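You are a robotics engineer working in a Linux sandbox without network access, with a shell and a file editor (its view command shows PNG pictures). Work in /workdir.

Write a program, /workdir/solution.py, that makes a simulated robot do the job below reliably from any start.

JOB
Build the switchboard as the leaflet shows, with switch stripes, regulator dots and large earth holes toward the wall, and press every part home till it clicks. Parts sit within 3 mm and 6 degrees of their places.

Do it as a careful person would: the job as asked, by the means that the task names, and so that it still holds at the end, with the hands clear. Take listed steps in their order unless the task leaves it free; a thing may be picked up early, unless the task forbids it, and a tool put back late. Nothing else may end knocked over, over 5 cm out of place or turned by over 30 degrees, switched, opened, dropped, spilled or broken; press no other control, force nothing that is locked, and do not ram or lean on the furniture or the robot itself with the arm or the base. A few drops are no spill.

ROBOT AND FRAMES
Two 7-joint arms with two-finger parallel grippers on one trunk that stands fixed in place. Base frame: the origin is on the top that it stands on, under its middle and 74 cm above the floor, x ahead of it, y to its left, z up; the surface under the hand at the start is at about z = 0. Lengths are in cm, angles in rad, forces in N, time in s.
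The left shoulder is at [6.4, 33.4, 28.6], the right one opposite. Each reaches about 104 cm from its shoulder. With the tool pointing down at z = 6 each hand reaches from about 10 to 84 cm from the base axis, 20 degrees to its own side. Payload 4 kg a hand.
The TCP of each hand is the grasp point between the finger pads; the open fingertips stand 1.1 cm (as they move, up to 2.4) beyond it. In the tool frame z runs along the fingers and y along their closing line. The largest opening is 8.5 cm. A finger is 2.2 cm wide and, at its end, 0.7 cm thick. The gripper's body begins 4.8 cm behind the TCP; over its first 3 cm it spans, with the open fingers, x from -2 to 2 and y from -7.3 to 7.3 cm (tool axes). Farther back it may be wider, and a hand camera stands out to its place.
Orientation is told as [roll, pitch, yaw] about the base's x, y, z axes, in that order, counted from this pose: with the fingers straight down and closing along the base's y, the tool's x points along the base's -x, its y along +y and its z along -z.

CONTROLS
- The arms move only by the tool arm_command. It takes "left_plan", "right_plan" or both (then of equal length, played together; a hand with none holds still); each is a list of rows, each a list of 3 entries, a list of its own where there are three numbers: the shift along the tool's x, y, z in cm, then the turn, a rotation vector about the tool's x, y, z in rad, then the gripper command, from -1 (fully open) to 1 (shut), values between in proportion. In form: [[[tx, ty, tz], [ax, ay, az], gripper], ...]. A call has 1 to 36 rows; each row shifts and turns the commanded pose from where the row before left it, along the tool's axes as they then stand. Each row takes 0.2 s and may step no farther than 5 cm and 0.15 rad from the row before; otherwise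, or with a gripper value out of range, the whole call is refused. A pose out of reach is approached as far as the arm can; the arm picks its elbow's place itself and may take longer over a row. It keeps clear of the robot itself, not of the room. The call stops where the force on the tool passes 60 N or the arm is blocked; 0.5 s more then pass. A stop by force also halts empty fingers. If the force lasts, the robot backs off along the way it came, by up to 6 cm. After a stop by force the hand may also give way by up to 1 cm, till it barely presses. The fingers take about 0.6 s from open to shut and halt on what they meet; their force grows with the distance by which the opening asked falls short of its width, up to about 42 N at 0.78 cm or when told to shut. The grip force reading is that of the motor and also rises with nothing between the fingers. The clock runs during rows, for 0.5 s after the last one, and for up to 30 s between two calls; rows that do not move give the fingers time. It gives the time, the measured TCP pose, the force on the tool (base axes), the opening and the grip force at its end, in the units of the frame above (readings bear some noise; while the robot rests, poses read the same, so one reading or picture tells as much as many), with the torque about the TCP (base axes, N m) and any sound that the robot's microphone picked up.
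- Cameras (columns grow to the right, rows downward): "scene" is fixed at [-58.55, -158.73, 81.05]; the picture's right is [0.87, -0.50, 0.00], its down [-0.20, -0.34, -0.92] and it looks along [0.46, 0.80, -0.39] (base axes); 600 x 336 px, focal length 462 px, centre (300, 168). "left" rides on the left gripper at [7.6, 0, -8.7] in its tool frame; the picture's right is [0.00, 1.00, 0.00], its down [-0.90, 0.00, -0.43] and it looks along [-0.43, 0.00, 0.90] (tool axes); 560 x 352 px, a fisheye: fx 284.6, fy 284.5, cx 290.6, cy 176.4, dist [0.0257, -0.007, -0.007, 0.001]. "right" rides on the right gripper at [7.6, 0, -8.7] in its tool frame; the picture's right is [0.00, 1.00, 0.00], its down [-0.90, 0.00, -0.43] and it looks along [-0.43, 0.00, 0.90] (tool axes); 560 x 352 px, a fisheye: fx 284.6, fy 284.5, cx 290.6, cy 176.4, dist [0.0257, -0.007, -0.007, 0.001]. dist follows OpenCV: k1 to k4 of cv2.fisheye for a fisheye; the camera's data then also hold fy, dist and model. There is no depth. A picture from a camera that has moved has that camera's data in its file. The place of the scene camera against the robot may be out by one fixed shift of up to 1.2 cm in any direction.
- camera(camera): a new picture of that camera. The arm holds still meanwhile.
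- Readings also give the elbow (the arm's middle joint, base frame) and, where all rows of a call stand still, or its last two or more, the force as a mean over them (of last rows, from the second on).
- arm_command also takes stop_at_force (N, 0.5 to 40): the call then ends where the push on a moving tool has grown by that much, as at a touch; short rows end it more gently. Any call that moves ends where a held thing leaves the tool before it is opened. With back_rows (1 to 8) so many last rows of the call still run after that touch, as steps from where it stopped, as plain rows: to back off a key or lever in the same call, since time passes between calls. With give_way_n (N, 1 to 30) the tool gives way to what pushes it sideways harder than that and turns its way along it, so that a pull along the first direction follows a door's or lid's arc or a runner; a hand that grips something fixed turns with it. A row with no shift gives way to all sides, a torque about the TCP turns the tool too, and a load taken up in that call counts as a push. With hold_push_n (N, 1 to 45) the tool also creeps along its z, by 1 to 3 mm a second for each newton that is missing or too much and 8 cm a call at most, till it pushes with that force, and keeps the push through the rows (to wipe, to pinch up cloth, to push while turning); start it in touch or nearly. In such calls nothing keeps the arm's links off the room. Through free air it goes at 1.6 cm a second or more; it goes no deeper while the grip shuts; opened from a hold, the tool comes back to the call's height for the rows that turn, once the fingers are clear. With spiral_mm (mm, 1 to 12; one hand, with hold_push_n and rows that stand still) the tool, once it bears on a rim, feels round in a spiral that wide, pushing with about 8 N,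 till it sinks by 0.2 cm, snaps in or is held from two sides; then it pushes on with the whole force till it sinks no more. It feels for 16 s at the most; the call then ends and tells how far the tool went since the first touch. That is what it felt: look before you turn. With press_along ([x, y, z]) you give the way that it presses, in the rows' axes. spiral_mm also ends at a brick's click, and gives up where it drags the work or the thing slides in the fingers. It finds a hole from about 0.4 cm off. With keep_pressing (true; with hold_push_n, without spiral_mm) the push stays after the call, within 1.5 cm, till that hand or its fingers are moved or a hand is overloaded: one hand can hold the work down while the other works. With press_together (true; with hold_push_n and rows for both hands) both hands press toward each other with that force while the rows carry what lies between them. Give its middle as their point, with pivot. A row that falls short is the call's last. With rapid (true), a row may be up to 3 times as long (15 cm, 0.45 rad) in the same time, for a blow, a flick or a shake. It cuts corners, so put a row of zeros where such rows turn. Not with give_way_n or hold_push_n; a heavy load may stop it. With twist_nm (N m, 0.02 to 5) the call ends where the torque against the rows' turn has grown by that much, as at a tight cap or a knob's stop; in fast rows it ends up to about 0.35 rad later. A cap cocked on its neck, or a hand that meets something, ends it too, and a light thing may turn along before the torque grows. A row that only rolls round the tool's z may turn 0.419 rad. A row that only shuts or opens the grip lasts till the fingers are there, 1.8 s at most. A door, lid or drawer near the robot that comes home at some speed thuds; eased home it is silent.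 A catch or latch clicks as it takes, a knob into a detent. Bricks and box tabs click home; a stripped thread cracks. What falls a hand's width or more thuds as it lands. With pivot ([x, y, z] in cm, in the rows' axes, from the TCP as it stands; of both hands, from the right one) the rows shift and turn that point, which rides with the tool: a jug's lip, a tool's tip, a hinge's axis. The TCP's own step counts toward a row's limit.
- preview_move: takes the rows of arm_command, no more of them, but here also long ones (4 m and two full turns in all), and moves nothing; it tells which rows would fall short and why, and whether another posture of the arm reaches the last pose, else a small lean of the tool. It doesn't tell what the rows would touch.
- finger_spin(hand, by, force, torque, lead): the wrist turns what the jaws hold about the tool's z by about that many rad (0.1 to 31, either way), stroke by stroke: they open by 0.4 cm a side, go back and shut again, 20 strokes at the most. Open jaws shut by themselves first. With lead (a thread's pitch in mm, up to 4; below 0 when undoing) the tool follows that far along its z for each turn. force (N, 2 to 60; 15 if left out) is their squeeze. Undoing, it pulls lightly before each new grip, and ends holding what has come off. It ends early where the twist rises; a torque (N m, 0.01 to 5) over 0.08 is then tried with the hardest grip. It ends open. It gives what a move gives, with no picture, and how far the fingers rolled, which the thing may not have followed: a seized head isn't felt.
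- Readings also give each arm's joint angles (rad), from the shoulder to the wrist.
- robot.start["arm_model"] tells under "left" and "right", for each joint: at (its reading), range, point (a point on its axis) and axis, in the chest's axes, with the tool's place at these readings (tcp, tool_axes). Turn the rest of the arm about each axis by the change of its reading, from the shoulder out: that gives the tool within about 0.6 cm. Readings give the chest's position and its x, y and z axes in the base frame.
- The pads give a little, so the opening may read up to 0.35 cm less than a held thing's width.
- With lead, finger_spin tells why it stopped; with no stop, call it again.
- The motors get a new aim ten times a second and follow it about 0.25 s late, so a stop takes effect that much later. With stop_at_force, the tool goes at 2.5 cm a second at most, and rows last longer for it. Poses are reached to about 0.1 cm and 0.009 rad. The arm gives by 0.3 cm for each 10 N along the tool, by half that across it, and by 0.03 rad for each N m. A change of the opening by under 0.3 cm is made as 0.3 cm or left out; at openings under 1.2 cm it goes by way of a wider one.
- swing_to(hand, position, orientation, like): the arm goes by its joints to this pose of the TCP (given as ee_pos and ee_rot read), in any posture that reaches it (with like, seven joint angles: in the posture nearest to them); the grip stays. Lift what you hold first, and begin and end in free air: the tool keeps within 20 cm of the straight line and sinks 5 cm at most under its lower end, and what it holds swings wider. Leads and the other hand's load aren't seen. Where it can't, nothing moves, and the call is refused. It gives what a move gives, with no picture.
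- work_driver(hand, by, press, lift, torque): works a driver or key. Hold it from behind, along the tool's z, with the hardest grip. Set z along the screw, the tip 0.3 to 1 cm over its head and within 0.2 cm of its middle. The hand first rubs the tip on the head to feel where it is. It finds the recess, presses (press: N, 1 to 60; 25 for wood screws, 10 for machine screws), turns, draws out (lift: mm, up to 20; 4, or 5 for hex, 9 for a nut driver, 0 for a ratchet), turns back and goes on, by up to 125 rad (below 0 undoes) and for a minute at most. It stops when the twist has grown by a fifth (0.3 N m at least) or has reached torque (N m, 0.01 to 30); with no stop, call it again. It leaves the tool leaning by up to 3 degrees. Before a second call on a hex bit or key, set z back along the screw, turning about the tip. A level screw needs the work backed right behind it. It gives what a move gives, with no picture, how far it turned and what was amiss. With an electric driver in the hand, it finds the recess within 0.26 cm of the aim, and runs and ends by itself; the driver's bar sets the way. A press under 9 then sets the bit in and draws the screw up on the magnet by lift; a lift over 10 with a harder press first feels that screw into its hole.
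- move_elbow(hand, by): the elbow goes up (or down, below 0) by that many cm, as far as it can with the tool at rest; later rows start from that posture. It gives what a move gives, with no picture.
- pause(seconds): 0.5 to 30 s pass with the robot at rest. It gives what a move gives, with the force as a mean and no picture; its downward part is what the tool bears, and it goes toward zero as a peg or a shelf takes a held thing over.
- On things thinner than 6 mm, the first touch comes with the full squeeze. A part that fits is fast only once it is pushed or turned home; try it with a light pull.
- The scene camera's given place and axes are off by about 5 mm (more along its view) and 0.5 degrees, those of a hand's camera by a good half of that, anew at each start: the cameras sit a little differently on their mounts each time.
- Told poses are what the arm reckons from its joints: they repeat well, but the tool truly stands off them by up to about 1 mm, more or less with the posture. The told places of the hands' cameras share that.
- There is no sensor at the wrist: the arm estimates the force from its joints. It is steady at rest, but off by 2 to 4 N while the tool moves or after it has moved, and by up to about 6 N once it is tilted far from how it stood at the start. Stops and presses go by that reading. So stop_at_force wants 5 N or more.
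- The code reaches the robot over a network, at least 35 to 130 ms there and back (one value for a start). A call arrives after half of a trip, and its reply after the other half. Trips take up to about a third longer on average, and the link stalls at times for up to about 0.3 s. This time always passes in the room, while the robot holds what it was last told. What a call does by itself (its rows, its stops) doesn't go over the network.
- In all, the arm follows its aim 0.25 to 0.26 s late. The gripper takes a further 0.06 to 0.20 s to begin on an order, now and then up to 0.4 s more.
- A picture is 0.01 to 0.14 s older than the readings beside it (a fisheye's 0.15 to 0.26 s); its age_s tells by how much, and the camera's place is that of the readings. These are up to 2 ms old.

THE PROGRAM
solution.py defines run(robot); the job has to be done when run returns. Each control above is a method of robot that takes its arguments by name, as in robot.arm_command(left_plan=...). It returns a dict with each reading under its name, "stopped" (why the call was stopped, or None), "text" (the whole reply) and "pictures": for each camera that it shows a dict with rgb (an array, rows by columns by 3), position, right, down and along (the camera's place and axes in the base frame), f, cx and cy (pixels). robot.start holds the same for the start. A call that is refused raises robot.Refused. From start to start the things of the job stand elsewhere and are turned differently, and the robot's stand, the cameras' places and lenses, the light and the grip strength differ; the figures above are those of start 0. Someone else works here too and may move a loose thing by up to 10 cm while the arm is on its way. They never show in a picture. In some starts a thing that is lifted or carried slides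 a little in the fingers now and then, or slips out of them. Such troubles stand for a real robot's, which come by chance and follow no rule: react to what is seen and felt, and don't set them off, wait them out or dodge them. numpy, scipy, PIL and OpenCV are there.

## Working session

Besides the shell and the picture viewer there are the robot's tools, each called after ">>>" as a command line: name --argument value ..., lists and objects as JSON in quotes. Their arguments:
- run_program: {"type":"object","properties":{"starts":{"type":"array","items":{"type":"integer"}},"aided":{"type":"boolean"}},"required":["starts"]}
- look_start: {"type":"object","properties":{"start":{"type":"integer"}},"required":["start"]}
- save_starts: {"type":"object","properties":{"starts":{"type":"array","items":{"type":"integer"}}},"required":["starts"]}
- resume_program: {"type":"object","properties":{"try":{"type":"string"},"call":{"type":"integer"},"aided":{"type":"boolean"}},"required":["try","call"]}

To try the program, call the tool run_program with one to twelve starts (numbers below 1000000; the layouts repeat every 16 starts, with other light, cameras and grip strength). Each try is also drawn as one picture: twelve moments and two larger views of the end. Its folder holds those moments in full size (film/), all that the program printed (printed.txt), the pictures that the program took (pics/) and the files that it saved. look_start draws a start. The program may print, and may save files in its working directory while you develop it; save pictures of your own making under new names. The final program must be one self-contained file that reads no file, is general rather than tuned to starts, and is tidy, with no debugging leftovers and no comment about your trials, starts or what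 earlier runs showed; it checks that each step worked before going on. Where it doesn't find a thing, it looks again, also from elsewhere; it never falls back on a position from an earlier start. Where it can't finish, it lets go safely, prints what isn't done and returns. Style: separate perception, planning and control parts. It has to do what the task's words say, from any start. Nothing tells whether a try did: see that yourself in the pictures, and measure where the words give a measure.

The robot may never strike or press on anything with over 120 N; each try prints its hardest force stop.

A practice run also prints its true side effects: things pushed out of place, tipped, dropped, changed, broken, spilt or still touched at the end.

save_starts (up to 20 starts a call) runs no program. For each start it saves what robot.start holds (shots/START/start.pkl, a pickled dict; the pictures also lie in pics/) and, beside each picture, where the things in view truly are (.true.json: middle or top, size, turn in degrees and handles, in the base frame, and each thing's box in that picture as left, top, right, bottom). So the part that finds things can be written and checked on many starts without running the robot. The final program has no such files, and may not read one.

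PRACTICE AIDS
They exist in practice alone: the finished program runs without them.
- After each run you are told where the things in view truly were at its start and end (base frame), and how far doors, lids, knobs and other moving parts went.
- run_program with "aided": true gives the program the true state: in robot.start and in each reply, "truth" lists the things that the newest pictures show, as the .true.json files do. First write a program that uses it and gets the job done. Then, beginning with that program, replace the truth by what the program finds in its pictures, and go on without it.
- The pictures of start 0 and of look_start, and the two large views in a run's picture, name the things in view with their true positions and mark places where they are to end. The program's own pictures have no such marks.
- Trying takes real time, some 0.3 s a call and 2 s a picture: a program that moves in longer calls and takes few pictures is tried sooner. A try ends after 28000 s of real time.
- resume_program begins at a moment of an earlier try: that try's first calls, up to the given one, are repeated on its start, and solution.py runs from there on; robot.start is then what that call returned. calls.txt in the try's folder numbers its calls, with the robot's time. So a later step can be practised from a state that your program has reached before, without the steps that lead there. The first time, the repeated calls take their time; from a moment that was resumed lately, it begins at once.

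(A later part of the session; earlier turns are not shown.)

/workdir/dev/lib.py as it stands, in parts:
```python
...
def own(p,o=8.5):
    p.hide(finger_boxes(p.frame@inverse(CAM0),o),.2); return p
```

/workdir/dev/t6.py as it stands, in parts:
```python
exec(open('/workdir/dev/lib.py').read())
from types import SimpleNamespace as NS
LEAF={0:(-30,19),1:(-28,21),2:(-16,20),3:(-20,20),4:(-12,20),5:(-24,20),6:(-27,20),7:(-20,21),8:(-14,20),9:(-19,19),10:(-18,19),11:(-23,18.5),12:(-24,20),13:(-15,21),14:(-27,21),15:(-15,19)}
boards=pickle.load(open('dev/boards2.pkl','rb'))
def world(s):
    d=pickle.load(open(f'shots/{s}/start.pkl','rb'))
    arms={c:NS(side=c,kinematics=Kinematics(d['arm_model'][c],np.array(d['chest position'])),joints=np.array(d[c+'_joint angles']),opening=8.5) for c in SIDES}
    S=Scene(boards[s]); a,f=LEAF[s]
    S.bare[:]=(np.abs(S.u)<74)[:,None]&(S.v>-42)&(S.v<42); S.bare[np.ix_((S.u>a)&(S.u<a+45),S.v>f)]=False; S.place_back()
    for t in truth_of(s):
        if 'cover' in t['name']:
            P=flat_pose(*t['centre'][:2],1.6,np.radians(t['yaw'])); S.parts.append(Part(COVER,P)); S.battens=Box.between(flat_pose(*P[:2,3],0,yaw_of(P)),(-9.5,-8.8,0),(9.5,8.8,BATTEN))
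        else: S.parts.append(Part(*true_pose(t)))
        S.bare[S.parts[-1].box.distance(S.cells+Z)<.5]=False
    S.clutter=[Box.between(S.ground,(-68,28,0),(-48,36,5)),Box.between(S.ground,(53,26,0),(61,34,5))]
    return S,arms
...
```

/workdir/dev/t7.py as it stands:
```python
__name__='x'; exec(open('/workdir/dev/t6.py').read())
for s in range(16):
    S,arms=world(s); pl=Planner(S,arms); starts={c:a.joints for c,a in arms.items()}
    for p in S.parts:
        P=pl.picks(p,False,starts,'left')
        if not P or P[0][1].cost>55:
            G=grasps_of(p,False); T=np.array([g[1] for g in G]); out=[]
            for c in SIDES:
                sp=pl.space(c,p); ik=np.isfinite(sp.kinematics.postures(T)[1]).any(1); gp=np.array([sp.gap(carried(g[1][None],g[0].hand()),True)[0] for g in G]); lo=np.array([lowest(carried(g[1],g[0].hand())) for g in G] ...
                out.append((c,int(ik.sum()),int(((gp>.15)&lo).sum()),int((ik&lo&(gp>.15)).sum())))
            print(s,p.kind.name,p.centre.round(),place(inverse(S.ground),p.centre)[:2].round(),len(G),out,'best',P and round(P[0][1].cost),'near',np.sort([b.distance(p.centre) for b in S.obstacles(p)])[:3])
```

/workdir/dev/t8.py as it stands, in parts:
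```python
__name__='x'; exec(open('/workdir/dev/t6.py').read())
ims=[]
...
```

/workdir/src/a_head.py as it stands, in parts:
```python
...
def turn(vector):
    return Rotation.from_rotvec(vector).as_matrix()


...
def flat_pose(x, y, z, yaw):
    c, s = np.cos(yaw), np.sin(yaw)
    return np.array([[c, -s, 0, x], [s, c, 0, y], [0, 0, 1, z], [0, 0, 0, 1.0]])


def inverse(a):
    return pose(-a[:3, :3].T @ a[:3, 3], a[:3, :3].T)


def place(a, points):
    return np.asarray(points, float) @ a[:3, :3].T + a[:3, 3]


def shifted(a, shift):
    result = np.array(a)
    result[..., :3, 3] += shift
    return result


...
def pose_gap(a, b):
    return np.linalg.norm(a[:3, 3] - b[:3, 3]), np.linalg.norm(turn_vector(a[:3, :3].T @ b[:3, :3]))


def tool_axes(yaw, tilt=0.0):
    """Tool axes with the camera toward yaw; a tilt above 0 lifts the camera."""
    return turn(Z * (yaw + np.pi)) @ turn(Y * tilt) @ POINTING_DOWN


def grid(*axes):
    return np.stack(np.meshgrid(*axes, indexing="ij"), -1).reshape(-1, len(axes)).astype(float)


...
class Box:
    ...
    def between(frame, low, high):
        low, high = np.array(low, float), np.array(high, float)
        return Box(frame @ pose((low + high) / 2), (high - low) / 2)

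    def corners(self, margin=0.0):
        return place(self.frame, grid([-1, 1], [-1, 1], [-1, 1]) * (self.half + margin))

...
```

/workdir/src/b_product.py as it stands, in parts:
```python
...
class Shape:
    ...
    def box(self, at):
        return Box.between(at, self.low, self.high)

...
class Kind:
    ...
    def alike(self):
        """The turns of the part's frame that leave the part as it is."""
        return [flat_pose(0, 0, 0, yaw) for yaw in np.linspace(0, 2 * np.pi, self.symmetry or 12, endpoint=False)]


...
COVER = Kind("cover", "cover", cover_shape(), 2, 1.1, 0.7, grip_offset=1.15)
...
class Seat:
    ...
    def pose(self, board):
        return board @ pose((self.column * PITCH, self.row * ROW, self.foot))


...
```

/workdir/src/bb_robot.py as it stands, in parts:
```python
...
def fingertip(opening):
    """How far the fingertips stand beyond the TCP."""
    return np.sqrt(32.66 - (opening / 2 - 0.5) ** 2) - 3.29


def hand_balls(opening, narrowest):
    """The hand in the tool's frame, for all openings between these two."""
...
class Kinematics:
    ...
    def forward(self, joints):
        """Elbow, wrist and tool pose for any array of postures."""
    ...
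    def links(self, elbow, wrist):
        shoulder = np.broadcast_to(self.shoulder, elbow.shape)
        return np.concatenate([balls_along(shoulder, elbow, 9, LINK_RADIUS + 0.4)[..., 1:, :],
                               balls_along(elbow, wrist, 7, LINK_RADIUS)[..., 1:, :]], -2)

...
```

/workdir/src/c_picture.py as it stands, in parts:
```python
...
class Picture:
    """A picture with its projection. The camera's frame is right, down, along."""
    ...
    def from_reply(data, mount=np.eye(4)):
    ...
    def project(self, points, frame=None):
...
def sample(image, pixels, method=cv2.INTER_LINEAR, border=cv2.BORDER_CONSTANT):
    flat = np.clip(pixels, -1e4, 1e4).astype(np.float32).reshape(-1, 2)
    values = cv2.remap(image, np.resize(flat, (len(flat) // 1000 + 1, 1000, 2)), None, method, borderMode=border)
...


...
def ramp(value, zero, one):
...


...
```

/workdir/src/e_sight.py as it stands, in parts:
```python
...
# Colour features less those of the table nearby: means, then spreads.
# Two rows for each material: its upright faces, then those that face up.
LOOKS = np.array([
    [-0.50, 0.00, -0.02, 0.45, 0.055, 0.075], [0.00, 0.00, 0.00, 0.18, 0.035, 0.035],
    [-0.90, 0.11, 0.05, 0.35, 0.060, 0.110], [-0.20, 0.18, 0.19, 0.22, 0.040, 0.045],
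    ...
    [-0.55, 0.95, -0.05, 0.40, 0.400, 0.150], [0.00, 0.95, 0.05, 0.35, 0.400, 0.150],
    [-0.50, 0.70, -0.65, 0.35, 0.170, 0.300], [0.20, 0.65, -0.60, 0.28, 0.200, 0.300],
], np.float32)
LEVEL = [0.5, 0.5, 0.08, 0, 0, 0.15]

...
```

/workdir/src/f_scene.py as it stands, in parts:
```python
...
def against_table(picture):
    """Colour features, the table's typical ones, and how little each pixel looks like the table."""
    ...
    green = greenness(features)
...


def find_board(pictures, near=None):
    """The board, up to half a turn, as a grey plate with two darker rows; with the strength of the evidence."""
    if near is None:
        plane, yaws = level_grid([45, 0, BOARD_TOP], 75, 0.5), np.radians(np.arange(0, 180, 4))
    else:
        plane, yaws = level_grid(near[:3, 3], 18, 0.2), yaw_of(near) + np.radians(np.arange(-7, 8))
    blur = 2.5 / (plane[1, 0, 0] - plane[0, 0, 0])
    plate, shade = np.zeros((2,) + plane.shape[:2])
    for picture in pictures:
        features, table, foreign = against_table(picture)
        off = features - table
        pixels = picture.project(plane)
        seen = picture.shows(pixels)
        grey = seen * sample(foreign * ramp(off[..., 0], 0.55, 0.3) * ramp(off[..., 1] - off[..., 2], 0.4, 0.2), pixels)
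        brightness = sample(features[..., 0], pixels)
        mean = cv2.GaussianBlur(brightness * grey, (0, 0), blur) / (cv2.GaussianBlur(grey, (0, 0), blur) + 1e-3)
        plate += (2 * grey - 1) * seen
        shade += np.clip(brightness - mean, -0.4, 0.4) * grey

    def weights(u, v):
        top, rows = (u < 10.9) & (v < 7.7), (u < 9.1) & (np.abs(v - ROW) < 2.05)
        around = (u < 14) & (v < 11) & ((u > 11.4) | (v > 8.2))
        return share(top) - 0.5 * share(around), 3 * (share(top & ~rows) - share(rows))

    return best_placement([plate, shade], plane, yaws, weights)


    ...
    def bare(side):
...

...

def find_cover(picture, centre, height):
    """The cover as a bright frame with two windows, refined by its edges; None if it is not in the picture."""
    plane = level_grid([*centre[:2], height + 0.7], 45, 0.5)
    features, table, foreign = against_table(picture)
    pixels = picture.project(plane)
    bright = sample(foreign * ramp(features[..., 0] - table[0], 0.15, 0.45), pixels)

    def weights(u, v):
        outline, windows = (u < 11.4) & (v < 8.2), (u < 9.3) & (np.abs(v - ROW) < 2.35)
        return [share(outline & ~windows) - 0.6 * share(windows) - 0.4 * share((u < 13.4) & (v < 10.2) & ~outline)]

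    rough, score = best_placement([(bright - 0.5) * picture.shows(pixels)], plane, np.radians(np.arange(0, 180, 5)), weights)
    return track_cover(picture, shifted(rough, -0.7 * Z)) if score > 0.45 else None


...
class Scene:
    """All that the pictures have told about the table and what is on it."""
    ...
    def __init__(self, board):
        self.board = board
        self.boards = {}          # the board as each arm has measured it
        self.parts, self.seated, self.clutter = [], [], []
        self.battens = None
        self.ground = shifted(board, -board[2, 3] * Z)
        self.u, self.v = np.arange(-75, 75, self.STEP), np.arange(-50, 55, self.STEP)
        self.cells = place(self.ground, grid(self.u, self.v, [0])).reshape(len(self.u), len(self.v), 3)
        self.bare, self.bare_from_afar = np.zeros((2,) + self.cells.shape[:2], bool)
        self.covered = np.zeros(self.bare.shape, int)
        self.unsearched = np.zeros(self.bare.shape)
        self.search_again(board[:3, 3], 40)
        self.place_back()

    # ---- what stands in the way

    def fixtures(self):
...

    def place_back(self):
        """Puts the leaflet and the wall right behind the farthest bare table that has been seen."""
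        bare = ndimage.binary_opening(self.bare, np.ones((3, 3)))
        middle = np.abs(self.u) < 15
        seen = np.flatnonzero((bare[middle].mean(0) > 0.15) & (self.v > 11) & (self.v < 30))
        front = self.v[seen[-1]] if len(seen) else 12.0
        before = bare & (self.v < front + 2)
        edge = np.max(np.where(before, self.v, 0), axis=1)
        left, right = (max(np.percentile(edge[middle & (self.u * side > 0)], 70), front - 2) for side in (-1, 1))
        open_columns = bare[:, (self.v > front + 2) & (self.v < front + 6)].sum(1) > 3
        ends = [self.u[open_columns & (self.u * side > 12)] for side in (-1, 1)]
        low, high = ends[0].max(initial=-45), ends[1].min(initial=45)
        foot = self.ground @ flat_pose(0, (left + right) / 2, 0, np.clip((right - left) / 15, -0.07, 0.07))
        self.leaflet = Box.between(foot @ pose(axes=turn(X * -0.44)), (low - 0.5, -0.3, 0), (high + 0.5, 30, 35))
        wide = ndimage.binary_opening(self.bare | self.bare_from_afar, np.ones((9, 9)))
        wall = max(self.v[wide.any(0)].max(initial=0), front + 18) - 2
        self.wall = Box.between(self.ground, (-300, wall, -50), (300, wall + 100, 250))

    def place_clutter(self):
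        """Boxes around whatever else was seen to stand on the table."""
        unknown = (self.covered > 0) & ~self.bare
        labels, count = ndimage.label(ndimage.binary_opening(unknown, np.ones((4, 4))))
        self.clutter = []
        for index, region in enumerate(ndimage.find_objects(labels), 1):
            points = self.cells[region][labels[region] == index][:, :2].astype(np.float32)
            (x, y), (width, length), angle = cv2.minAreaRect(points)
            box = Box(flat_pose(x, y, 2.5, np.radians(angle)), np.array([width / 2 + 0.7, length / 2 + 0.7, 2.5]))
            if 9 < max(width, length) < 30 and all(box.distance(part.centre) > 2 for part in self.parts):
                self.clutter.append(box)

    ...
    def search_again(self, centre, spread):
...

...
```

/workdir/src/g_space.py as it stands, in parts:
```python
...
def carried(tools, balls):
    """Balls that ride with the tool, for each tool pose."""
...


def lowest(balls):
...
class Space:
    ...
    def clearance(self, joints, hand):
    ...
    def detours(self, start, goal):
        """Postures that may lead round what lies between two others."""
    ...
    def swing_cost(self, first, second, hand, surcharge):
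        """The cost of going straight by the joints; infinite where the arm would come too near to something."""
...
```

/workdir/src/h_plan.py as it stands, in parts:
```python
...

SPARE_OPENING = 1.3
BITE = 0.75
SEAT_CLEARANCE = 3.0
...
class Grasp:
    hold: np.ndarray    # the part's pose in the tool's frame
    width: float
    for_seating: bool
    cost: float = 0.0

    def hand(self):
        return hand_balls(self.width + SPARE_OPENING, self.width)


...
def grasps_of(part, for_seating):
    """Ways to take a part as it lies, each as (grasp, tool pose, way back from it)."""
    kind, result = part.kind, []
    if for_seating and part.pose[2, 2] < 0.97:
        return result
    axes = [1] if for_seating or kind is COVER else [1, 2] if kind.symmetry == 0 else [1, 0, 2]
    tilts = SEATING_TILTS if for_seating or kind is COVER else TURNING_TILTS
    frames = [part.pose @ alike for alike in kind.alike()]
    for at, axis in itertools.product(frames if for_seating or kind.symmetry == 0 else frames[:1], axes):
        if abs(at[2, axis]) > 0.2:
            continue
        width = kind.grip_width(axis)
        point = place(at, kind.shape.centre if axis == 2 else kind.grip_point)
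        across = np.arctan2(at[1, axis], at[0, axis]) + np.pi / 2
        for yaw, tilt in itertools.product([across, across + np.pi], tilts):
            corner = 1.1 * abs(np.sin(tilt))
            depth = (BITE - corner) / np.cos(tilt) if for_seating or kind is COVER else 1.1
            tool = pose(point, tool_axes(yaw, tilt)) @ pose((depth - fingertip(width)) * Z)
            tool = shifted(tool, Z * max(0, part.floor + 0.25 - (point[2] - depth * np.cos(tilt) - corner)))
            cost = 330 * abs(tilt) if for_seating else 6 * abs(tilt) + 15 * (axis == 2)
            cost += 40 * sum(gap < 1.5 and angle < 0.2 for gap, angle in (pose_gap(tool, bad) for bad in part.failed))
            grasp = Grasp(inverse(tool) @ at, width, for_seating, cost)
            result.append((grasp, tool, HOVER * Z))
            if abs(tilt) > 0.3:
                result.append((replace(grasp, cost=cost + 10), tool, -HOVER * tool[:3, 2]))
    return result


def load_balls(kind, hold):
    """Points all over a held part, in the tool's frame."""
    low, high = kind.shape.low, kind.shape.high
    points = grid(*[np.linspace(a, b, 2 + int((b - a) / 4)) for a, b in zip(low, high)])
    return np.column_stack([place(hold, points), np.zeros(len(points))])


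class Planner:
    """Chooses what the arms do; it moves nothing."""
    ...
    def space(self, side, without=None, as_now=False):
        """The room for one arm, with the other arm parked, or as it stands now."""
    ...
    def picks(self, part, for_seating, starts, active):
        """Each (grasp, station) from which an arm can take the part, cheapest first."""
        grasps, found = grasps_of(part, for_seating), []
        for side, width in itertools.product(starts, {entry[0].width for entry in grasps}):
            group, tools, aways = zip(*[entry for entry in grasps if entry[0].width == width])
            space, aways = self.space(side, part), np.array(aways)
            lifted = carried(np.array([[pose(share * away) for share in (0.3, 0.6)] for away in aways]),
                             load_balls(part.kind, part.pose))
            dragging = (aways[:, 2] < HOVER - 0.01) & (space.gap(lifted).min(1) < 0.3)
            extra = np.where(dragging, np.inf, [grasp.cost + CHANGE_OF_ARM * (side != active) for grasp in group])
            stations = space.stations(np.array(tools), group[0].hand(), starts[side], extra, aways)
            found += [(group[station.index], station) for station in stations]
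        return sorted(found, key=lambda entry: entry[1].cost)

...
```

View /workdir/v/a.png

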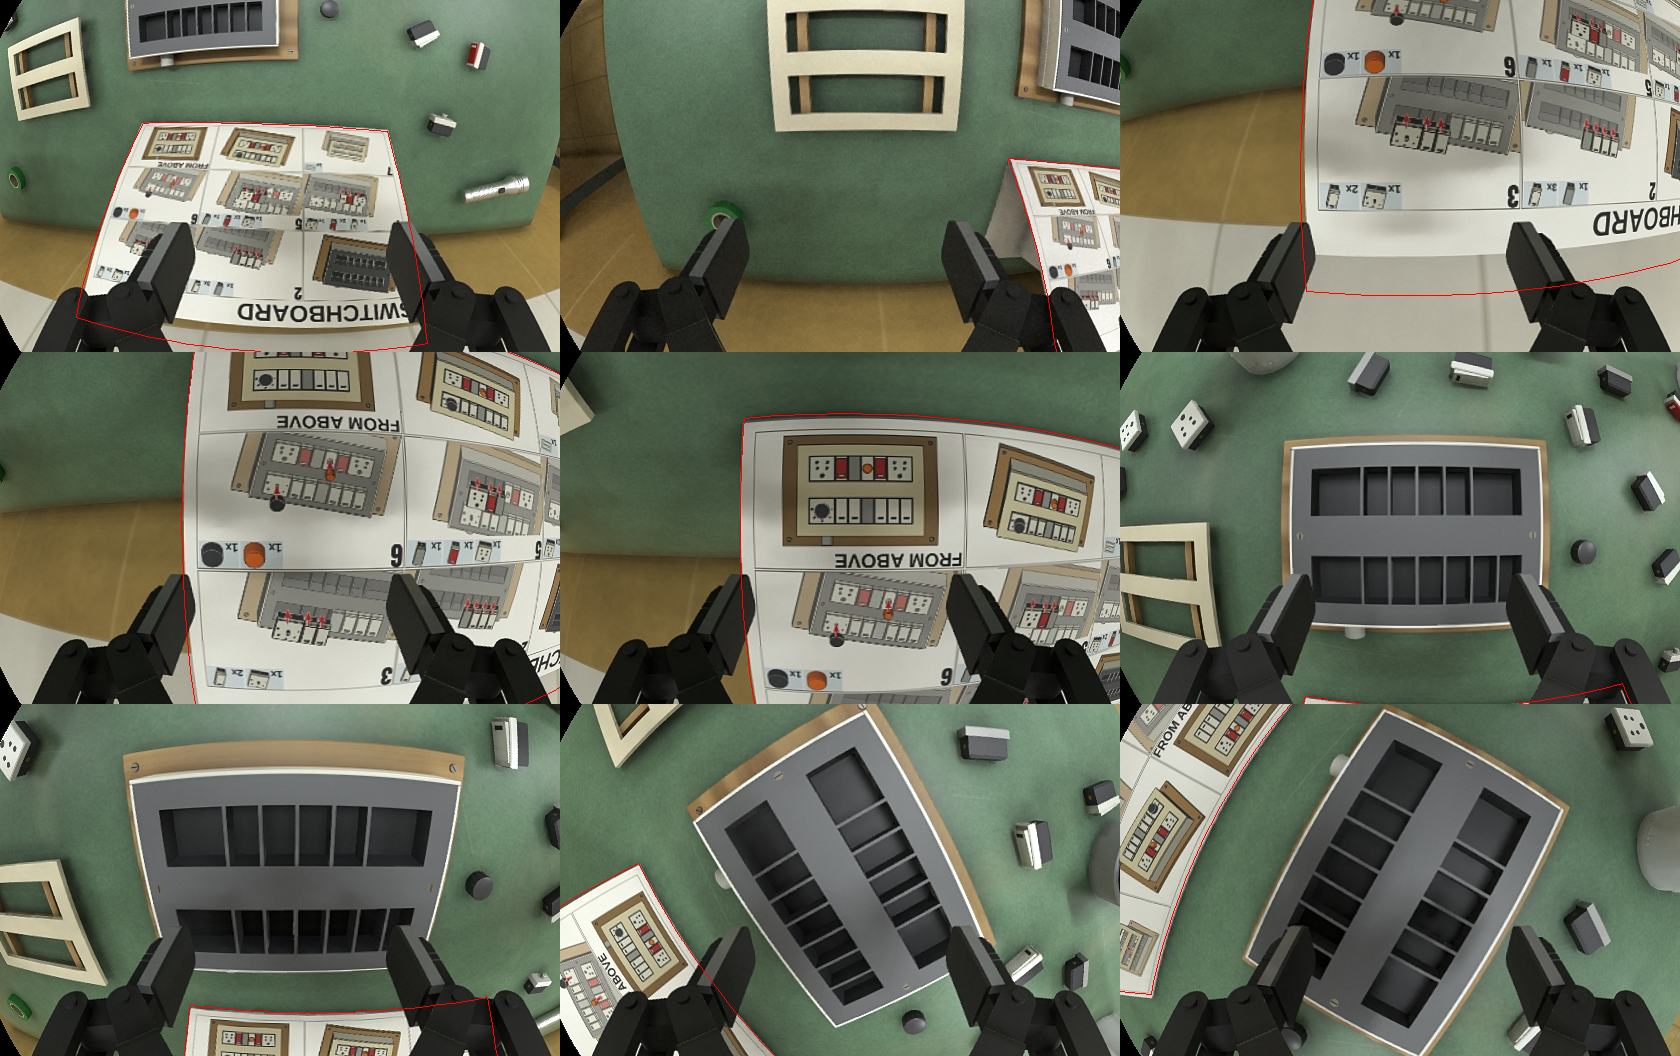

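```bash
cd /workdir; python - <<'EOF'
import re
for f in ['src/b_product.py','src/f_scene.py','dev/t6.py']:
    s=open(f).read(); s=re.sub(r'\bLEAFLET\b','SEATS',s); open(f,'w').write(s)
p='/workdir/src/b_product.py'; s=open(p).read()
s=s.replace("SEATS = [\n","# The leaflet's steps, in its order.\nSEATS = [\n")
s+='''LEAFLET_WIDTH, LEAFLET_HEIGHT, LEAFLET_LEAN = 42.3, 31.0, 1.075
'''
open(p,'w').write(s)
p='/workdir/src/f_scene.py'; s=open(p).read()
a=s.index("    def place_back"); b=s.index("    def place_clutter")
s=s[:a]+'''    def note_leaflet(self, picture):
        distance = np.linalg.norm(picture.eye - place(self.ground, (0, 25, 10)))
        self.stand_scores += leaflet_evidence(picture, self.ground, self.stands) * min(1, 45 / distance) ** 2
        u, v, yaw = self.stands[self.stand_scores.argmax()]
        sheet = self.ground @ flat_pose(u, v, 0, yaw) @ pose(axes=turn(X * LEAFLET_LEAN))
        half = LEAFLET_WIDTH / 2 + 0.7
        self.leaflet = Box.between(sheet, (-half, 0, -14), (half, LEAFLET_HEIGHT + 1.5, 0.7))

    def place_wall(self):
        """Puts the wall right behind the farthest bare table that has been seen."""
        wide = ndimage.binary_opening(self.bare | self.bare_from_afar, np.ones((9, 9)))
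        wall = max(self.v[wide.any(0)].max(initial=0) - 2, 36)
        self.wall = Box.between(self.ground, (-300, wall, -50), (300, wall + 100, 250))

'''+s[b:]
s=s.replace('''        self.search_again(board[:3, 3], 40)
        self.place_back()
''','''        self.search_again(board[:3, 3], 40)
        self.stands = grid(np.arange(-18, 18.1, 0.5), np.arange(15, 28.1, 0.5), np.radians(np.arange(-8, 9, 2)))
        self.stand_scores = np.zeros(len(self.stands))
        self.leaflet = self.wall = None
''').replace("self.place_back()","self.place_wall()")
s=s.replace('''def find_cover(picture''','''def leaflet_evidence(picture, ground, stands):
    """For each stand (u, v, yaw) of the leaflet, how well its white rim shows there against the table."""
    features, table, foreign = against_table(picture)
    white = foreign * ramp(features[..., 0] - table[0], 0.1, 0.4) * ramp(features[..., 2], -0.35, -0.2)
    white = ((white - 0.5) * picture.usable).astype(np.float32)
    across, up, scores = np.linspace(-20, 20, 9), np.linspace(1, 24, 6), np.zeros(len(stands))
    for inset in (0.35, -0.35, 1.0, -1.0, -2.5):
        half = LEAFLET_WIDTH / 2 - inset
        rim = np.concatenate([grid(across, [inset], [0]), grid([-half, half], up, [0])]) @ turn(X * LEAFLET_LEAN).T
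        rim[:, 2] = np.maximum(rim[:, 2], 0)
        flat = (rim[:, 0] + 1j * rim[:, 1]) * np.exp(1j * stands[:, 2:]) + stands[:, :1] + 1j * stands[:, 1:2]
        points = place(ground, np.stack(np.broadcast_arrays(flat.real, flat.imag, rim[:, 2]), -1))
        scores += sample(white, picture.project(points)).sum(1) * (1.5 if inset > 0 else -1)
    return scores


def find_cover(picture''')
s=s.replace('''        unknown = (self.covered > 0) & ~self.bare
''','''        unknown = (self.covered > 0) & ~self.bare & (np.abs(self.u) < 70)[:, None] & (np.abs(self.v) < 38)
''')
open(p,'w').write(s)

p='/workdir/src/h_plan.py'; s=open(p).read()
a=s.index("        for yaw, tilt in itertools.product([across"); b=s.index("def load_balls")
s=s[:a]+'''        for yaw, tilt, (floor, spare, extra) in itertools.product([across, across + np.pi], tilts, manners):
            corner = 1.1 * abs(np.sin(tilt))
            depth = (BITE - corner) / np.cos(tilt) if for_seating or kind is COVER else 1.1
            tool = pose(point, tool_axes(yaw, tilt)) @ pose((depth - fingertip(width)) * Z)
            tool = shifted(tool, Z * max(0, floor + 0.25 - (point[2] - depth * np.cos(tilt) - corner)))
            cost = extra + (330 * abs(tilt) if for_seating else 6 * abs(tilt) + 15 * (axis == 2))
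            cost += 40 * sum(gap < 1.5 and angle < 0.2 for gap, angle in (pose_gap(tool, bad) for bad in part.failed))
            grasp = Grasp(inverse(tool) @ at, width, width + spare, for_seating, cost)
            result.append((grasp, tool, HOVER * Z))
            if abs(tilt) > 0.3:
                result.append((replace(grasp, cost=cost + 10), tool, -HOVER * tool[:3, 2]))
    return result


'''+s[b:]
s=s.replace('''    frames = [part.pose @ alike for alike in kind.alike()]
''','''    manners = [(part.floor, 1.3, 0), (part.floor, 0.7, 18)]
    if not for_seating and part.box.corners()[:, 2].max() > part.floor + 2:
        manners += [(part.floor + 1.25, 1.3, 25), (part.floor + 1.25, 0.7, 40)]
    frames = [part.pose @ alike for alike in kind.alike()]
''')
s=s.replace("    width: float\n    for_seating","    width: float\n    opening: float\n    for_seating").replace("hand_balls(self.width + SPARE_OPENING, self.width)","hand_balls(self.opening, self.width)").replace("SPARE_OPENING = 1.3\n","")
s=s.replace("for side, width in itertools.product(starts, {entry[0].width for entry in grasps}):","for side, opening in itertools.product(starts, {entry[0].opening for entry in grasps}):").replace("if entry[0].width == width])","if entry[0].opening == opening])")
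open(p,'w').write(s)
EOF
cat > dev/t10.py <<'EOF'
exec(open('/workdir/dev/lib.py').read())
boards=pickle.load(open('dev/boards2.pkl','rb')); ims=[]; L={}
for s in range(16):
    d=pickle.load(open(f'shots/{s}/start.pkl','rb')); P={c:Picture.from_reply(v) for c,v in d['pictures'].items()}; S=Scene(boards[s]); out=[]
    for c in ('scene','left','right'):
        if c!='scene': own(P[c])
        t=time.time(); b=S.stand_scores.copy(); S.note_leaflet(P[c]); e=S.stand_scores-b; out.append((S.stands[e.argmax()]*[1,1,57.3]).round(1).tolist()+[round(e.max())])
    L[s]=S.leaflet; print(s,out,S.stands[S.stand_scores.argmax()]*[1,1,57.3],round(time.time()-t,2))
    c=max(SIDES,key=lambda c:out[1+SIDES.index(c)][3]); p=P[c]; im=p.rgb.astype(np.uint8)[...,::-1].copy(); C=S.leaflet.corners()[[1,3,7,5]]; t=np.linspace(0,1,20)[:,None]
    for i in range(4): cv2.polylines(im,[p.project(C[i]*t+C[i-1]*(1-t)).astype(np.int32)],False,(0,0,255))
    ims.append(cv2.resize(im,(448,282),interpolation=cv2.INTER_AREA))
sheet(ims,4); pickle.dump({s:(b.frame,b.half) for s,b in L.items()},open('dev/leaflets.pkl','wb'))
EOF
python dev/t10.py
```

```text
0 [[-9.0, 20.0, -2.0, 3], [-7.5, 20.5, -2.0, 49], [-8.0, 20.5, -2.0, 20]] [-7.5 20.5 -2. ] 0.18
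1 [[-3.0, 22.0, -2.0, 4], [-6.0, 22.0, -2.0, 46], [-5.5, 21.5, 0.0, 13]] [-6. 22. -2.] 0.18
2 [[6.0, 20.5, 0.0, 4], [7.5, 20.5, 2.0, 15], [6.5, 20.5, 0.0, 44]] [ 6.5 20.5  0. ] 0.2
3 [[2.0, 20.5, 6.0, 8], [1.5, 20.0, 6.0, 39], [1.5, 21.0, 6.0, 14]] [ 1.5 20.5  6. ] 0.15
4 [[14.0, 21.5, -4.0, 8], [10.5, 20.0, -4.0, 16], [11.0, 19.5, -4.0, 50]] [11.  19.5 -4. ] 0.15
5 [[0.5, 19.5, 6.0, 7], [0.0, 20.5, 6.0, 11], [-0.5, 21.0, 6.0, 30]] [-0.5 21.   6. ] 0.17
6 [[-3.0, 21.5, 8.0, 7], [-3.5, 20.0, 8.0, 9], [-3.5, 20.0, 8.0, 28]] [-3.5 20.   8. ] 0.19
7 [[2.5, 24.0, 0.0, 7], [2.0, 22.5, 0.0, 44], [10.5, 22.0, 0.0, 9]] [ 2.  22.5  0. ] 0.18
8 [[9.5, 22.0, 4.0, 5], [8.0, 21.0, 4.0, 16], [8.0, 21.0, 4.0, 55]] [ 8. 21.  4.] 0.18
9 [[3.0, 21.0, 6.0, 8], [3.0, 20.0, 4.0, 48], [-9.5, 19.5, 4.0, 7]] [ 3. 20.  4.] 0.2
10 [[5.0, 22.5, 0.0, 5], [4.5, 21.5, 0.0, 5], [-0.5, 26.5, 2.0, 4]] [ 4.5 21.5  0. ] 0.18
11 [[-1.0, 20.5, 6.0, 7], [-1.0, 19.5, 6.0, 40], [-9.5, 18.5, 6.0, 7]] [-1.  19.5  6. ] 0.18
12 [[-5.0, 22.0, 4.0, 3], [-1.0, 21.5, 2.0, 43], [-1.5, 21.0, 2.0, 14]] [-1.  21.5  2. ] 0.19
13 [[5.0, 24.0, -2.0, 8], [5.0, 22.0, -2.0, 30], [-6.0, 23.0, -4.0, 11]] [ 5.5 22.5  0. ] 0.17
14 [[-5.0, 23.5, 0.0, 7], [-5.0, 23.0, 0.0, 51], [6.0, 23.0, 0.0, 8]] [-5. 23.  0.] 0.2
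15 [[6.5, 19.0, 0.0, 3], [7.5, 19.5, 0.0, 35], [16.5, 19.5, 0.0, 9]] [ 7.5 19.5  0. ] 0.16
```

View /workdir/v/a.png

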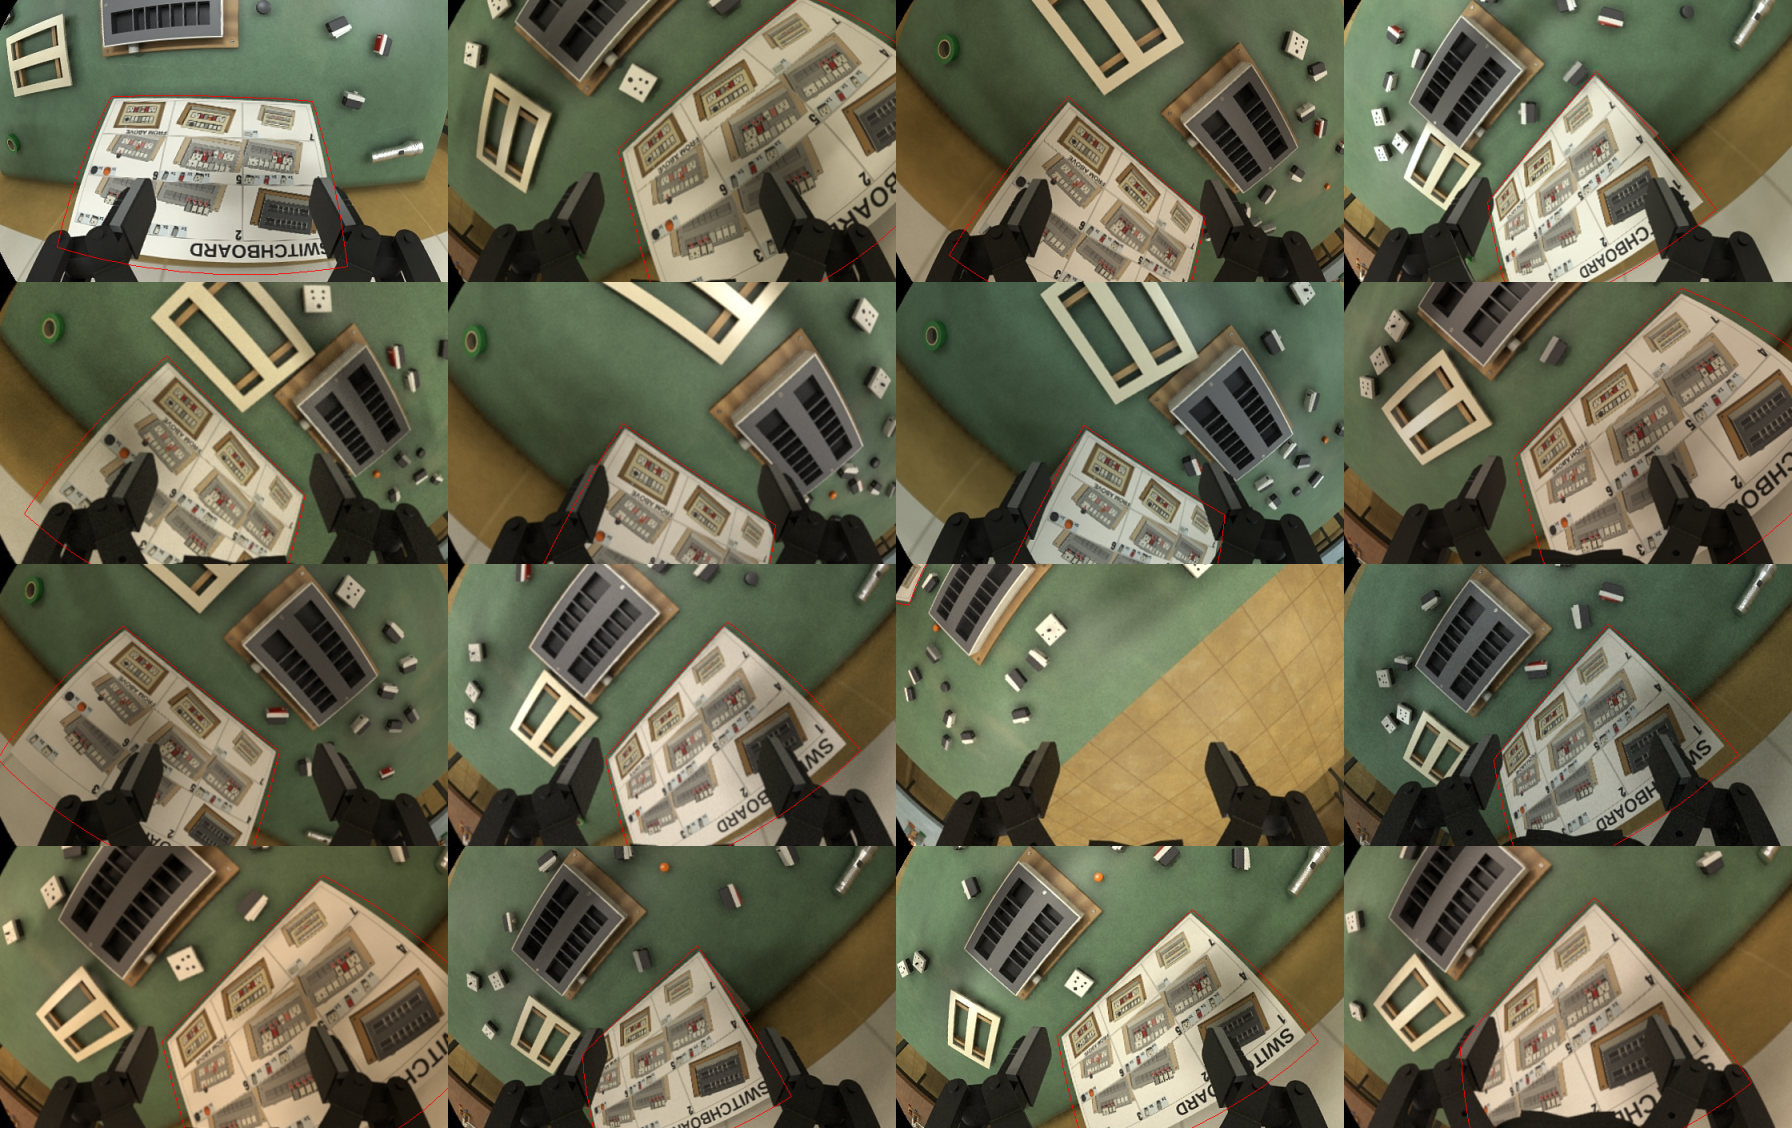

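```bash
cd /workdir; python - <<'EOF'
p='/workdir/src/f_scene.py'; s=open(p).read()
s=s.replace("np.radians(np.arange(-8, 9, 2))","np.radians(np.arange(-12, 13, 2))"); open(p,'w').write(s)
p='/workdir/src/e_sight.py'; s=open(p).read()
s=s.replace("# Two rows for each material: its upright faces, then those that face up.\n","# Two rows for each material: its upright faces, then those that face up.\n# The last row is for things of a stronger green than the table's.\n")
s=s.replace("[0.20, 0.65, -0.60, 0.28, 0.200, 0.300],\n","[0.20, 0.65, -0.60, 0.28, 0.200, 0.300],\n    [-0.50, -0.55, -0.45, 0.40, 0.170, 0.220],\n"); open(p,'w').write(s)
p='/workdir/dev/t6.py'; s=open(p).read()
a=s.index("LEAF="); b=s.index("boards=")
s=s[:a]+"LEAF=pickle.load(open('dev/leaflets.pkl','rb'))\n"+s[b:]
s=s.replace("a,f=LEAF[s]","S.leaflet=Box(*LEAF[s])").replace("S.bare[np.ix_((S.u>a)&(S.u<a+45),S.v>f)]=False; S.place_back()","S.place_wall()")
open(p,'w').write(s)
EOF
python dev/t7.py; (timeout 550 python dev/t6.py 0 1 2 3 4 5 6 7 > /tmp/a.txt &  timeout 550 python dev/t6.py 8 9 10 11 12 13 14 15 > /tmp/b.txt; wait); cat /tmp/a.txt /tmp/b.txt | python -c "
import sys,re
for l in sys.stdin:
    if '{' not in l: print(l.rstrip()); continue
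    h,t=l.split('}'); w=t.split(); print(h+'}',len(w),'moves',sum(a[0]!=b[0] for a,b in zip(w,w[1:])),'switches',[x for x in w if not re.match(r'.*(>S0|>T)',x) or re.match(r'.*\((1[3-9]\d|[2-9]\d\d)',x) or 'cov' in x])
"
```

```text
5 red switch [87. 25.  1.] [-30.  28.] 304 [('left', 64, 78, 0), ('right', 0, 78, 0)] best [] near [ 6.84 10.   11.1 ]
9 white switch [30. -8.  1.] [-18.   1.] 304 [('left', 284, 80, 80), ('right', 240, 80, 58)] best 59 near [3.42 3.55 5.76]
13 indicator [ 42. -40.   1.] [  9. -13.] 304 [('left', 64, 104, 0), ('right', 240, 104, 54)] best 68 near [ 2.95  5.15 13.27]
('right', array([ 1.32,  0.69, -0.  ,  1.87, -1.04,  0.7 , -0.98]), array([ 1.67,  1.02, -0.45,  1.1 ,  0.65,  1.54,  0.44]), array([3.  , 1.27]), array([[ 1.44, 18.61,  9.64],
       [ 0.49, 19.16,  9.67]]), False)
0 {'plan': 11, 'route': 1, 'swing': 261, 'n': 76} 30 moves 12 switches ['TROUBLE', 'there', 'is', 'no', 'clear', 'way', 'for', 'the', 'arm']
('left', array([ 1.2 ,  0.6 , -0.45,  2.07, -1.62, -0.4 , -1.73]), array([ 2.51,  1.12,  0.45,  1.25,  0.39,  1.47, -2.33]), array([1.23, 1.33]), array([[ 12.75, -17.82,   9.67],
       [ -7.34, -12.33,  10.07]]), True)
1 {'plan': 4, 'route': 0, 'swing': 61, 'n': 14} 13 moves 9 switches ['TROUBLE', 'there', 'is', 'no', 'clear', 'way', 'for', 'the', 'arm']
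2 {'plan': 12, 'route': 3, 'swing': 378, 'n': 111} 28 moves 6 switches ['lout-10>S-10(92)', 'lcov0>S0(35)']
('right', array([ 0.93,  0.91, -0.  ,  1.8 ,  1.92, -1.11, -0.48]), array([ 1.56,  1.03, -0.45,  1.17,  0.76,  1.57,  0.49]), array([3.  , 0.38]), array([[10.77, 17.28,  9.32],
       [ 9.48, 18.03,  9.64]]), False)
3 {'plan': 10, 'route': 1, 'swing': 158, 'n': 47} 21 moves 10 switches ['rwhi58>T58(151)', 'TROUBLE', 'there', 'is', 'no', 'clear', 'way', 'for', 'the', 'arm']
4 {'plan': 10, 'route': 2, 'swing': 336, 'n': 99} 27 moves 4 switches ['lcov0>S0(34)']
('right', array([-2.  , -0.25, -0.  ,  1.35, -0.  ,  1.9 , -0.  ]), array([ 1.7 ,  0.62, -0.  ,  1.67,  0.  ,  0.84, -2.78]), array([3.  , 2.69]), array([[ -3.05, -53.01,  52.98],
       [ -0.1 ,  14.7 ,  10.87]]), False)
5 {'plan': 9, 'route': 1, 'swing': 264, 'n': 74} 37 moves 13 switches ['!!red', 'switch@[87.', '25.', '1.]', 'TROUBLE', 'there', 'is', 'no', 'clear', 'way', 'for', 'the', 'arm']
6 {'plan': 14, 'route': 2, 'swing': 389, 'n': 104} 32 moves 4 switches ['lcov0>S0(34)']
7 {'plan': 11, 'route': 2, 'swing': 363, 'n': 99} 29 moves 3 switches ['rcov0>S0(50)']
('right', array([ 1.38,  0.73, -0.  ,  1.62, -0.59,  0.98, -1.  ]), array([ 1.68,  0.66, -0.  ,  1.61, -0.  ,  0.88, -0.11]), array([2.97, 1.54]), array([[ 0.77, 16.56, 10.4 ],
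       [ 0.28, 16.56, 10.87]]), False)
8 {'plan': 9, 'route': 4, 'swing': 232, 'n': 64} 24 moves 12 switches ['TROUBLE', 'there', 'is', 'no', 'clear', 'way', 'for', 'the', 'arm']
('left', array([1.68, 0.65, 0.  , 1.63, 0.  , 0.87, 1.46]), array([ 0.93,  1.15, -0.45,  0.51,  0.41,  1.53,  2.79]), array([1.95, 3.  ]), array([[  0.48, -16.05,  10.87],
       [ 41.99, -26.09,  14.02]]), True)
9 {'plan': 16, 'route': 3, 'swing': 306, 'n': 88} 32 moves 11 switches ['rwhi0>T0(139)', 'TROUBLE', 'there', 'is', 'no', 'clear', 'way', 'for', 'the', 'arm']
10 {'plan': 16, 'route': 1, 'swing': 345, 'n': 96} 33 moves 1 switches ['rwhi0>T0(148)', 'rwhi-10>S-10(74)', 'rreg-10>S-10(79)', 'rreg-10>S-10(71)', 'lcov10>S10(125)']
11 {'plan': 18, 'route': 2, 'swing': 359, 'n': 93} 30 moves 3 switches ['rred-15>T-15(238)', 'lred-35>T51(160)', 'lred-10>S-10(83)', 'rcov0>S0(44)']
12 {'plan': 18, 'route': 3, 'swing': 396, 'n': 103} 30 moves 3 switches ['rcov0>S0(35)']
13 {'plan': 16, 'route': 1, 'swing': 323, 'n': 93} 31 moves 1 switches ['rwhi-15>T-15(133)', 'rcov0>S0(46)']
14 {'plan': 12, 'route': 2, 'swing': 338, 'n': 94} 29 moves 1 switches ['rwhi35>T35(144)', 'rcov0>S0(42)']
15 {'plan': 8, 'route': 4, 'swing': 370, 'n': 100} 27 moves 3 switches ['rreg10>S10(68)', 'rcov0>S0(35)']
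```

```bash
cd /workdir; cat > dev/t11.py <<'EOF'
__name__='x'; exec(open('/workdir/dev/t6.py').read())
for s,side,a,b in ((0,'right',[1.32,0.69,-0.,1.87,-1.04,0.7,-0.98],[1.67,1.02,-0.45,1.1,0.65,1.54,0.44]),(5,'right',[-2.,-0.25,-0.,1.35,-0.,1.9,-0.],[1.7,0.62,-0.,1.67,0.,0.84,-2.78]),(8,'right',[1.38,0.73,-0.,1.62,-0.59,0.98,-1.],[1.68,0.66,-0.,1.61,-0.,0.88,-0.11])):
    S,arms=world(s); pl=Planner(S,arms); sp=pl.space(side); hand=hand_balls(5.8,4.5); a,b=np.array(a),np.array(b); J=np.linspace(a,b,12); k=sp.kinematics; e,w,T=k.forward(J); B=carried(T,hand)
    print(s,'hand',sp.gap(B,True),'\n links',sp.gap(k.links(e,w)),'\n low',lowest(B),'\n',e[-1],w[-1]); N=sp.detours(a,b); print((sp.clearance(N,hand)>2.6).sum(),len(N))
    N=N[sp.clearance(N,hand)>2.6]; print([np.isfinite(sp.swing_cost(n,b,hand,lambda p:0*p[:,0])) for n in N].count(True))
    n=N[np.abs(N-b).max(1).argmin()]; print(n,sp.clearance(np.linspace(n,b,12),hand))
EOF
python dev/t11.py
```

```text
0 hand [ 3.84  4.    4.    4.    2.2   0.41 -0.43 -0.15  1.1   2.96  3.38  1.35] 
 links [ 4.    4.    4.    4.    1.62 -0.16 -0.99 -0.71  0.52  2.36  3.77  3.21] 
 low [7.04 6.62 6.06 5.47 4.9  4.42 4.1  4.03 4.26 4.84 5.82 7.21] 
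 [ 3.62  2.8  50.61] [-12.14  26.41  37.05]
19 68
0
[ 1.39  0.17  0.26  0.86  0.13  1.7  -0.14] [ 3.    3.    3.    2.28 -3.17 -6.65 -9.06 -7.95 -5.07 -2.02 -1.08  1.35]
5 hand [  4.     1.99  -6.85 -14.18 -18.03 -17.21 -11.45  -1.03   4.     4.     4.     3.12] 
 links [  4.     4.    -2.47  -9.47 -13.24 -12.52  -6.81   3.51   4.     4.     4.     3.57] 
 low [50.7  48.13 45.22 41.99 38.48 34.73 30.76 26.6  22.3  17.91 13.47  9.  ] 
 [ 4.01 -8.59 62.84] [-0.3  14.69 42.13]
19 52
1
[ 1.38  0.08  0.04  1.42  0.43  1.55 -2.88] [3.   3.   3.   3.   3.   3.   2.16 1.72 1.32 1.78 2.24 2.57]
8 hand [2.96 3.52 4.   4.   3.37 2.69 2.27 2.13 1.59 1.21 1.26 1.76] 
 links [4.   4.   4.   3.6  2.86 2.27 1.84 1.6  1.55 1.69 2.02 2.52] 
 low [8.13 7.72 7.39 7.15 7.01 6.96 7.   7.13 7.35 7.65 8.04 8.49] 
 [ 4.36 -7.23 61.83] [ 0.47 16.55 41.6 ]
21 80
0
[ 1.51  0.32  0.04  1.58  0.    1.18 -0.4 ] [3.   3.   2.94 2.42 1.79 1.25 1.02 0.92 0.72 0.86 1.33 1.52]
```

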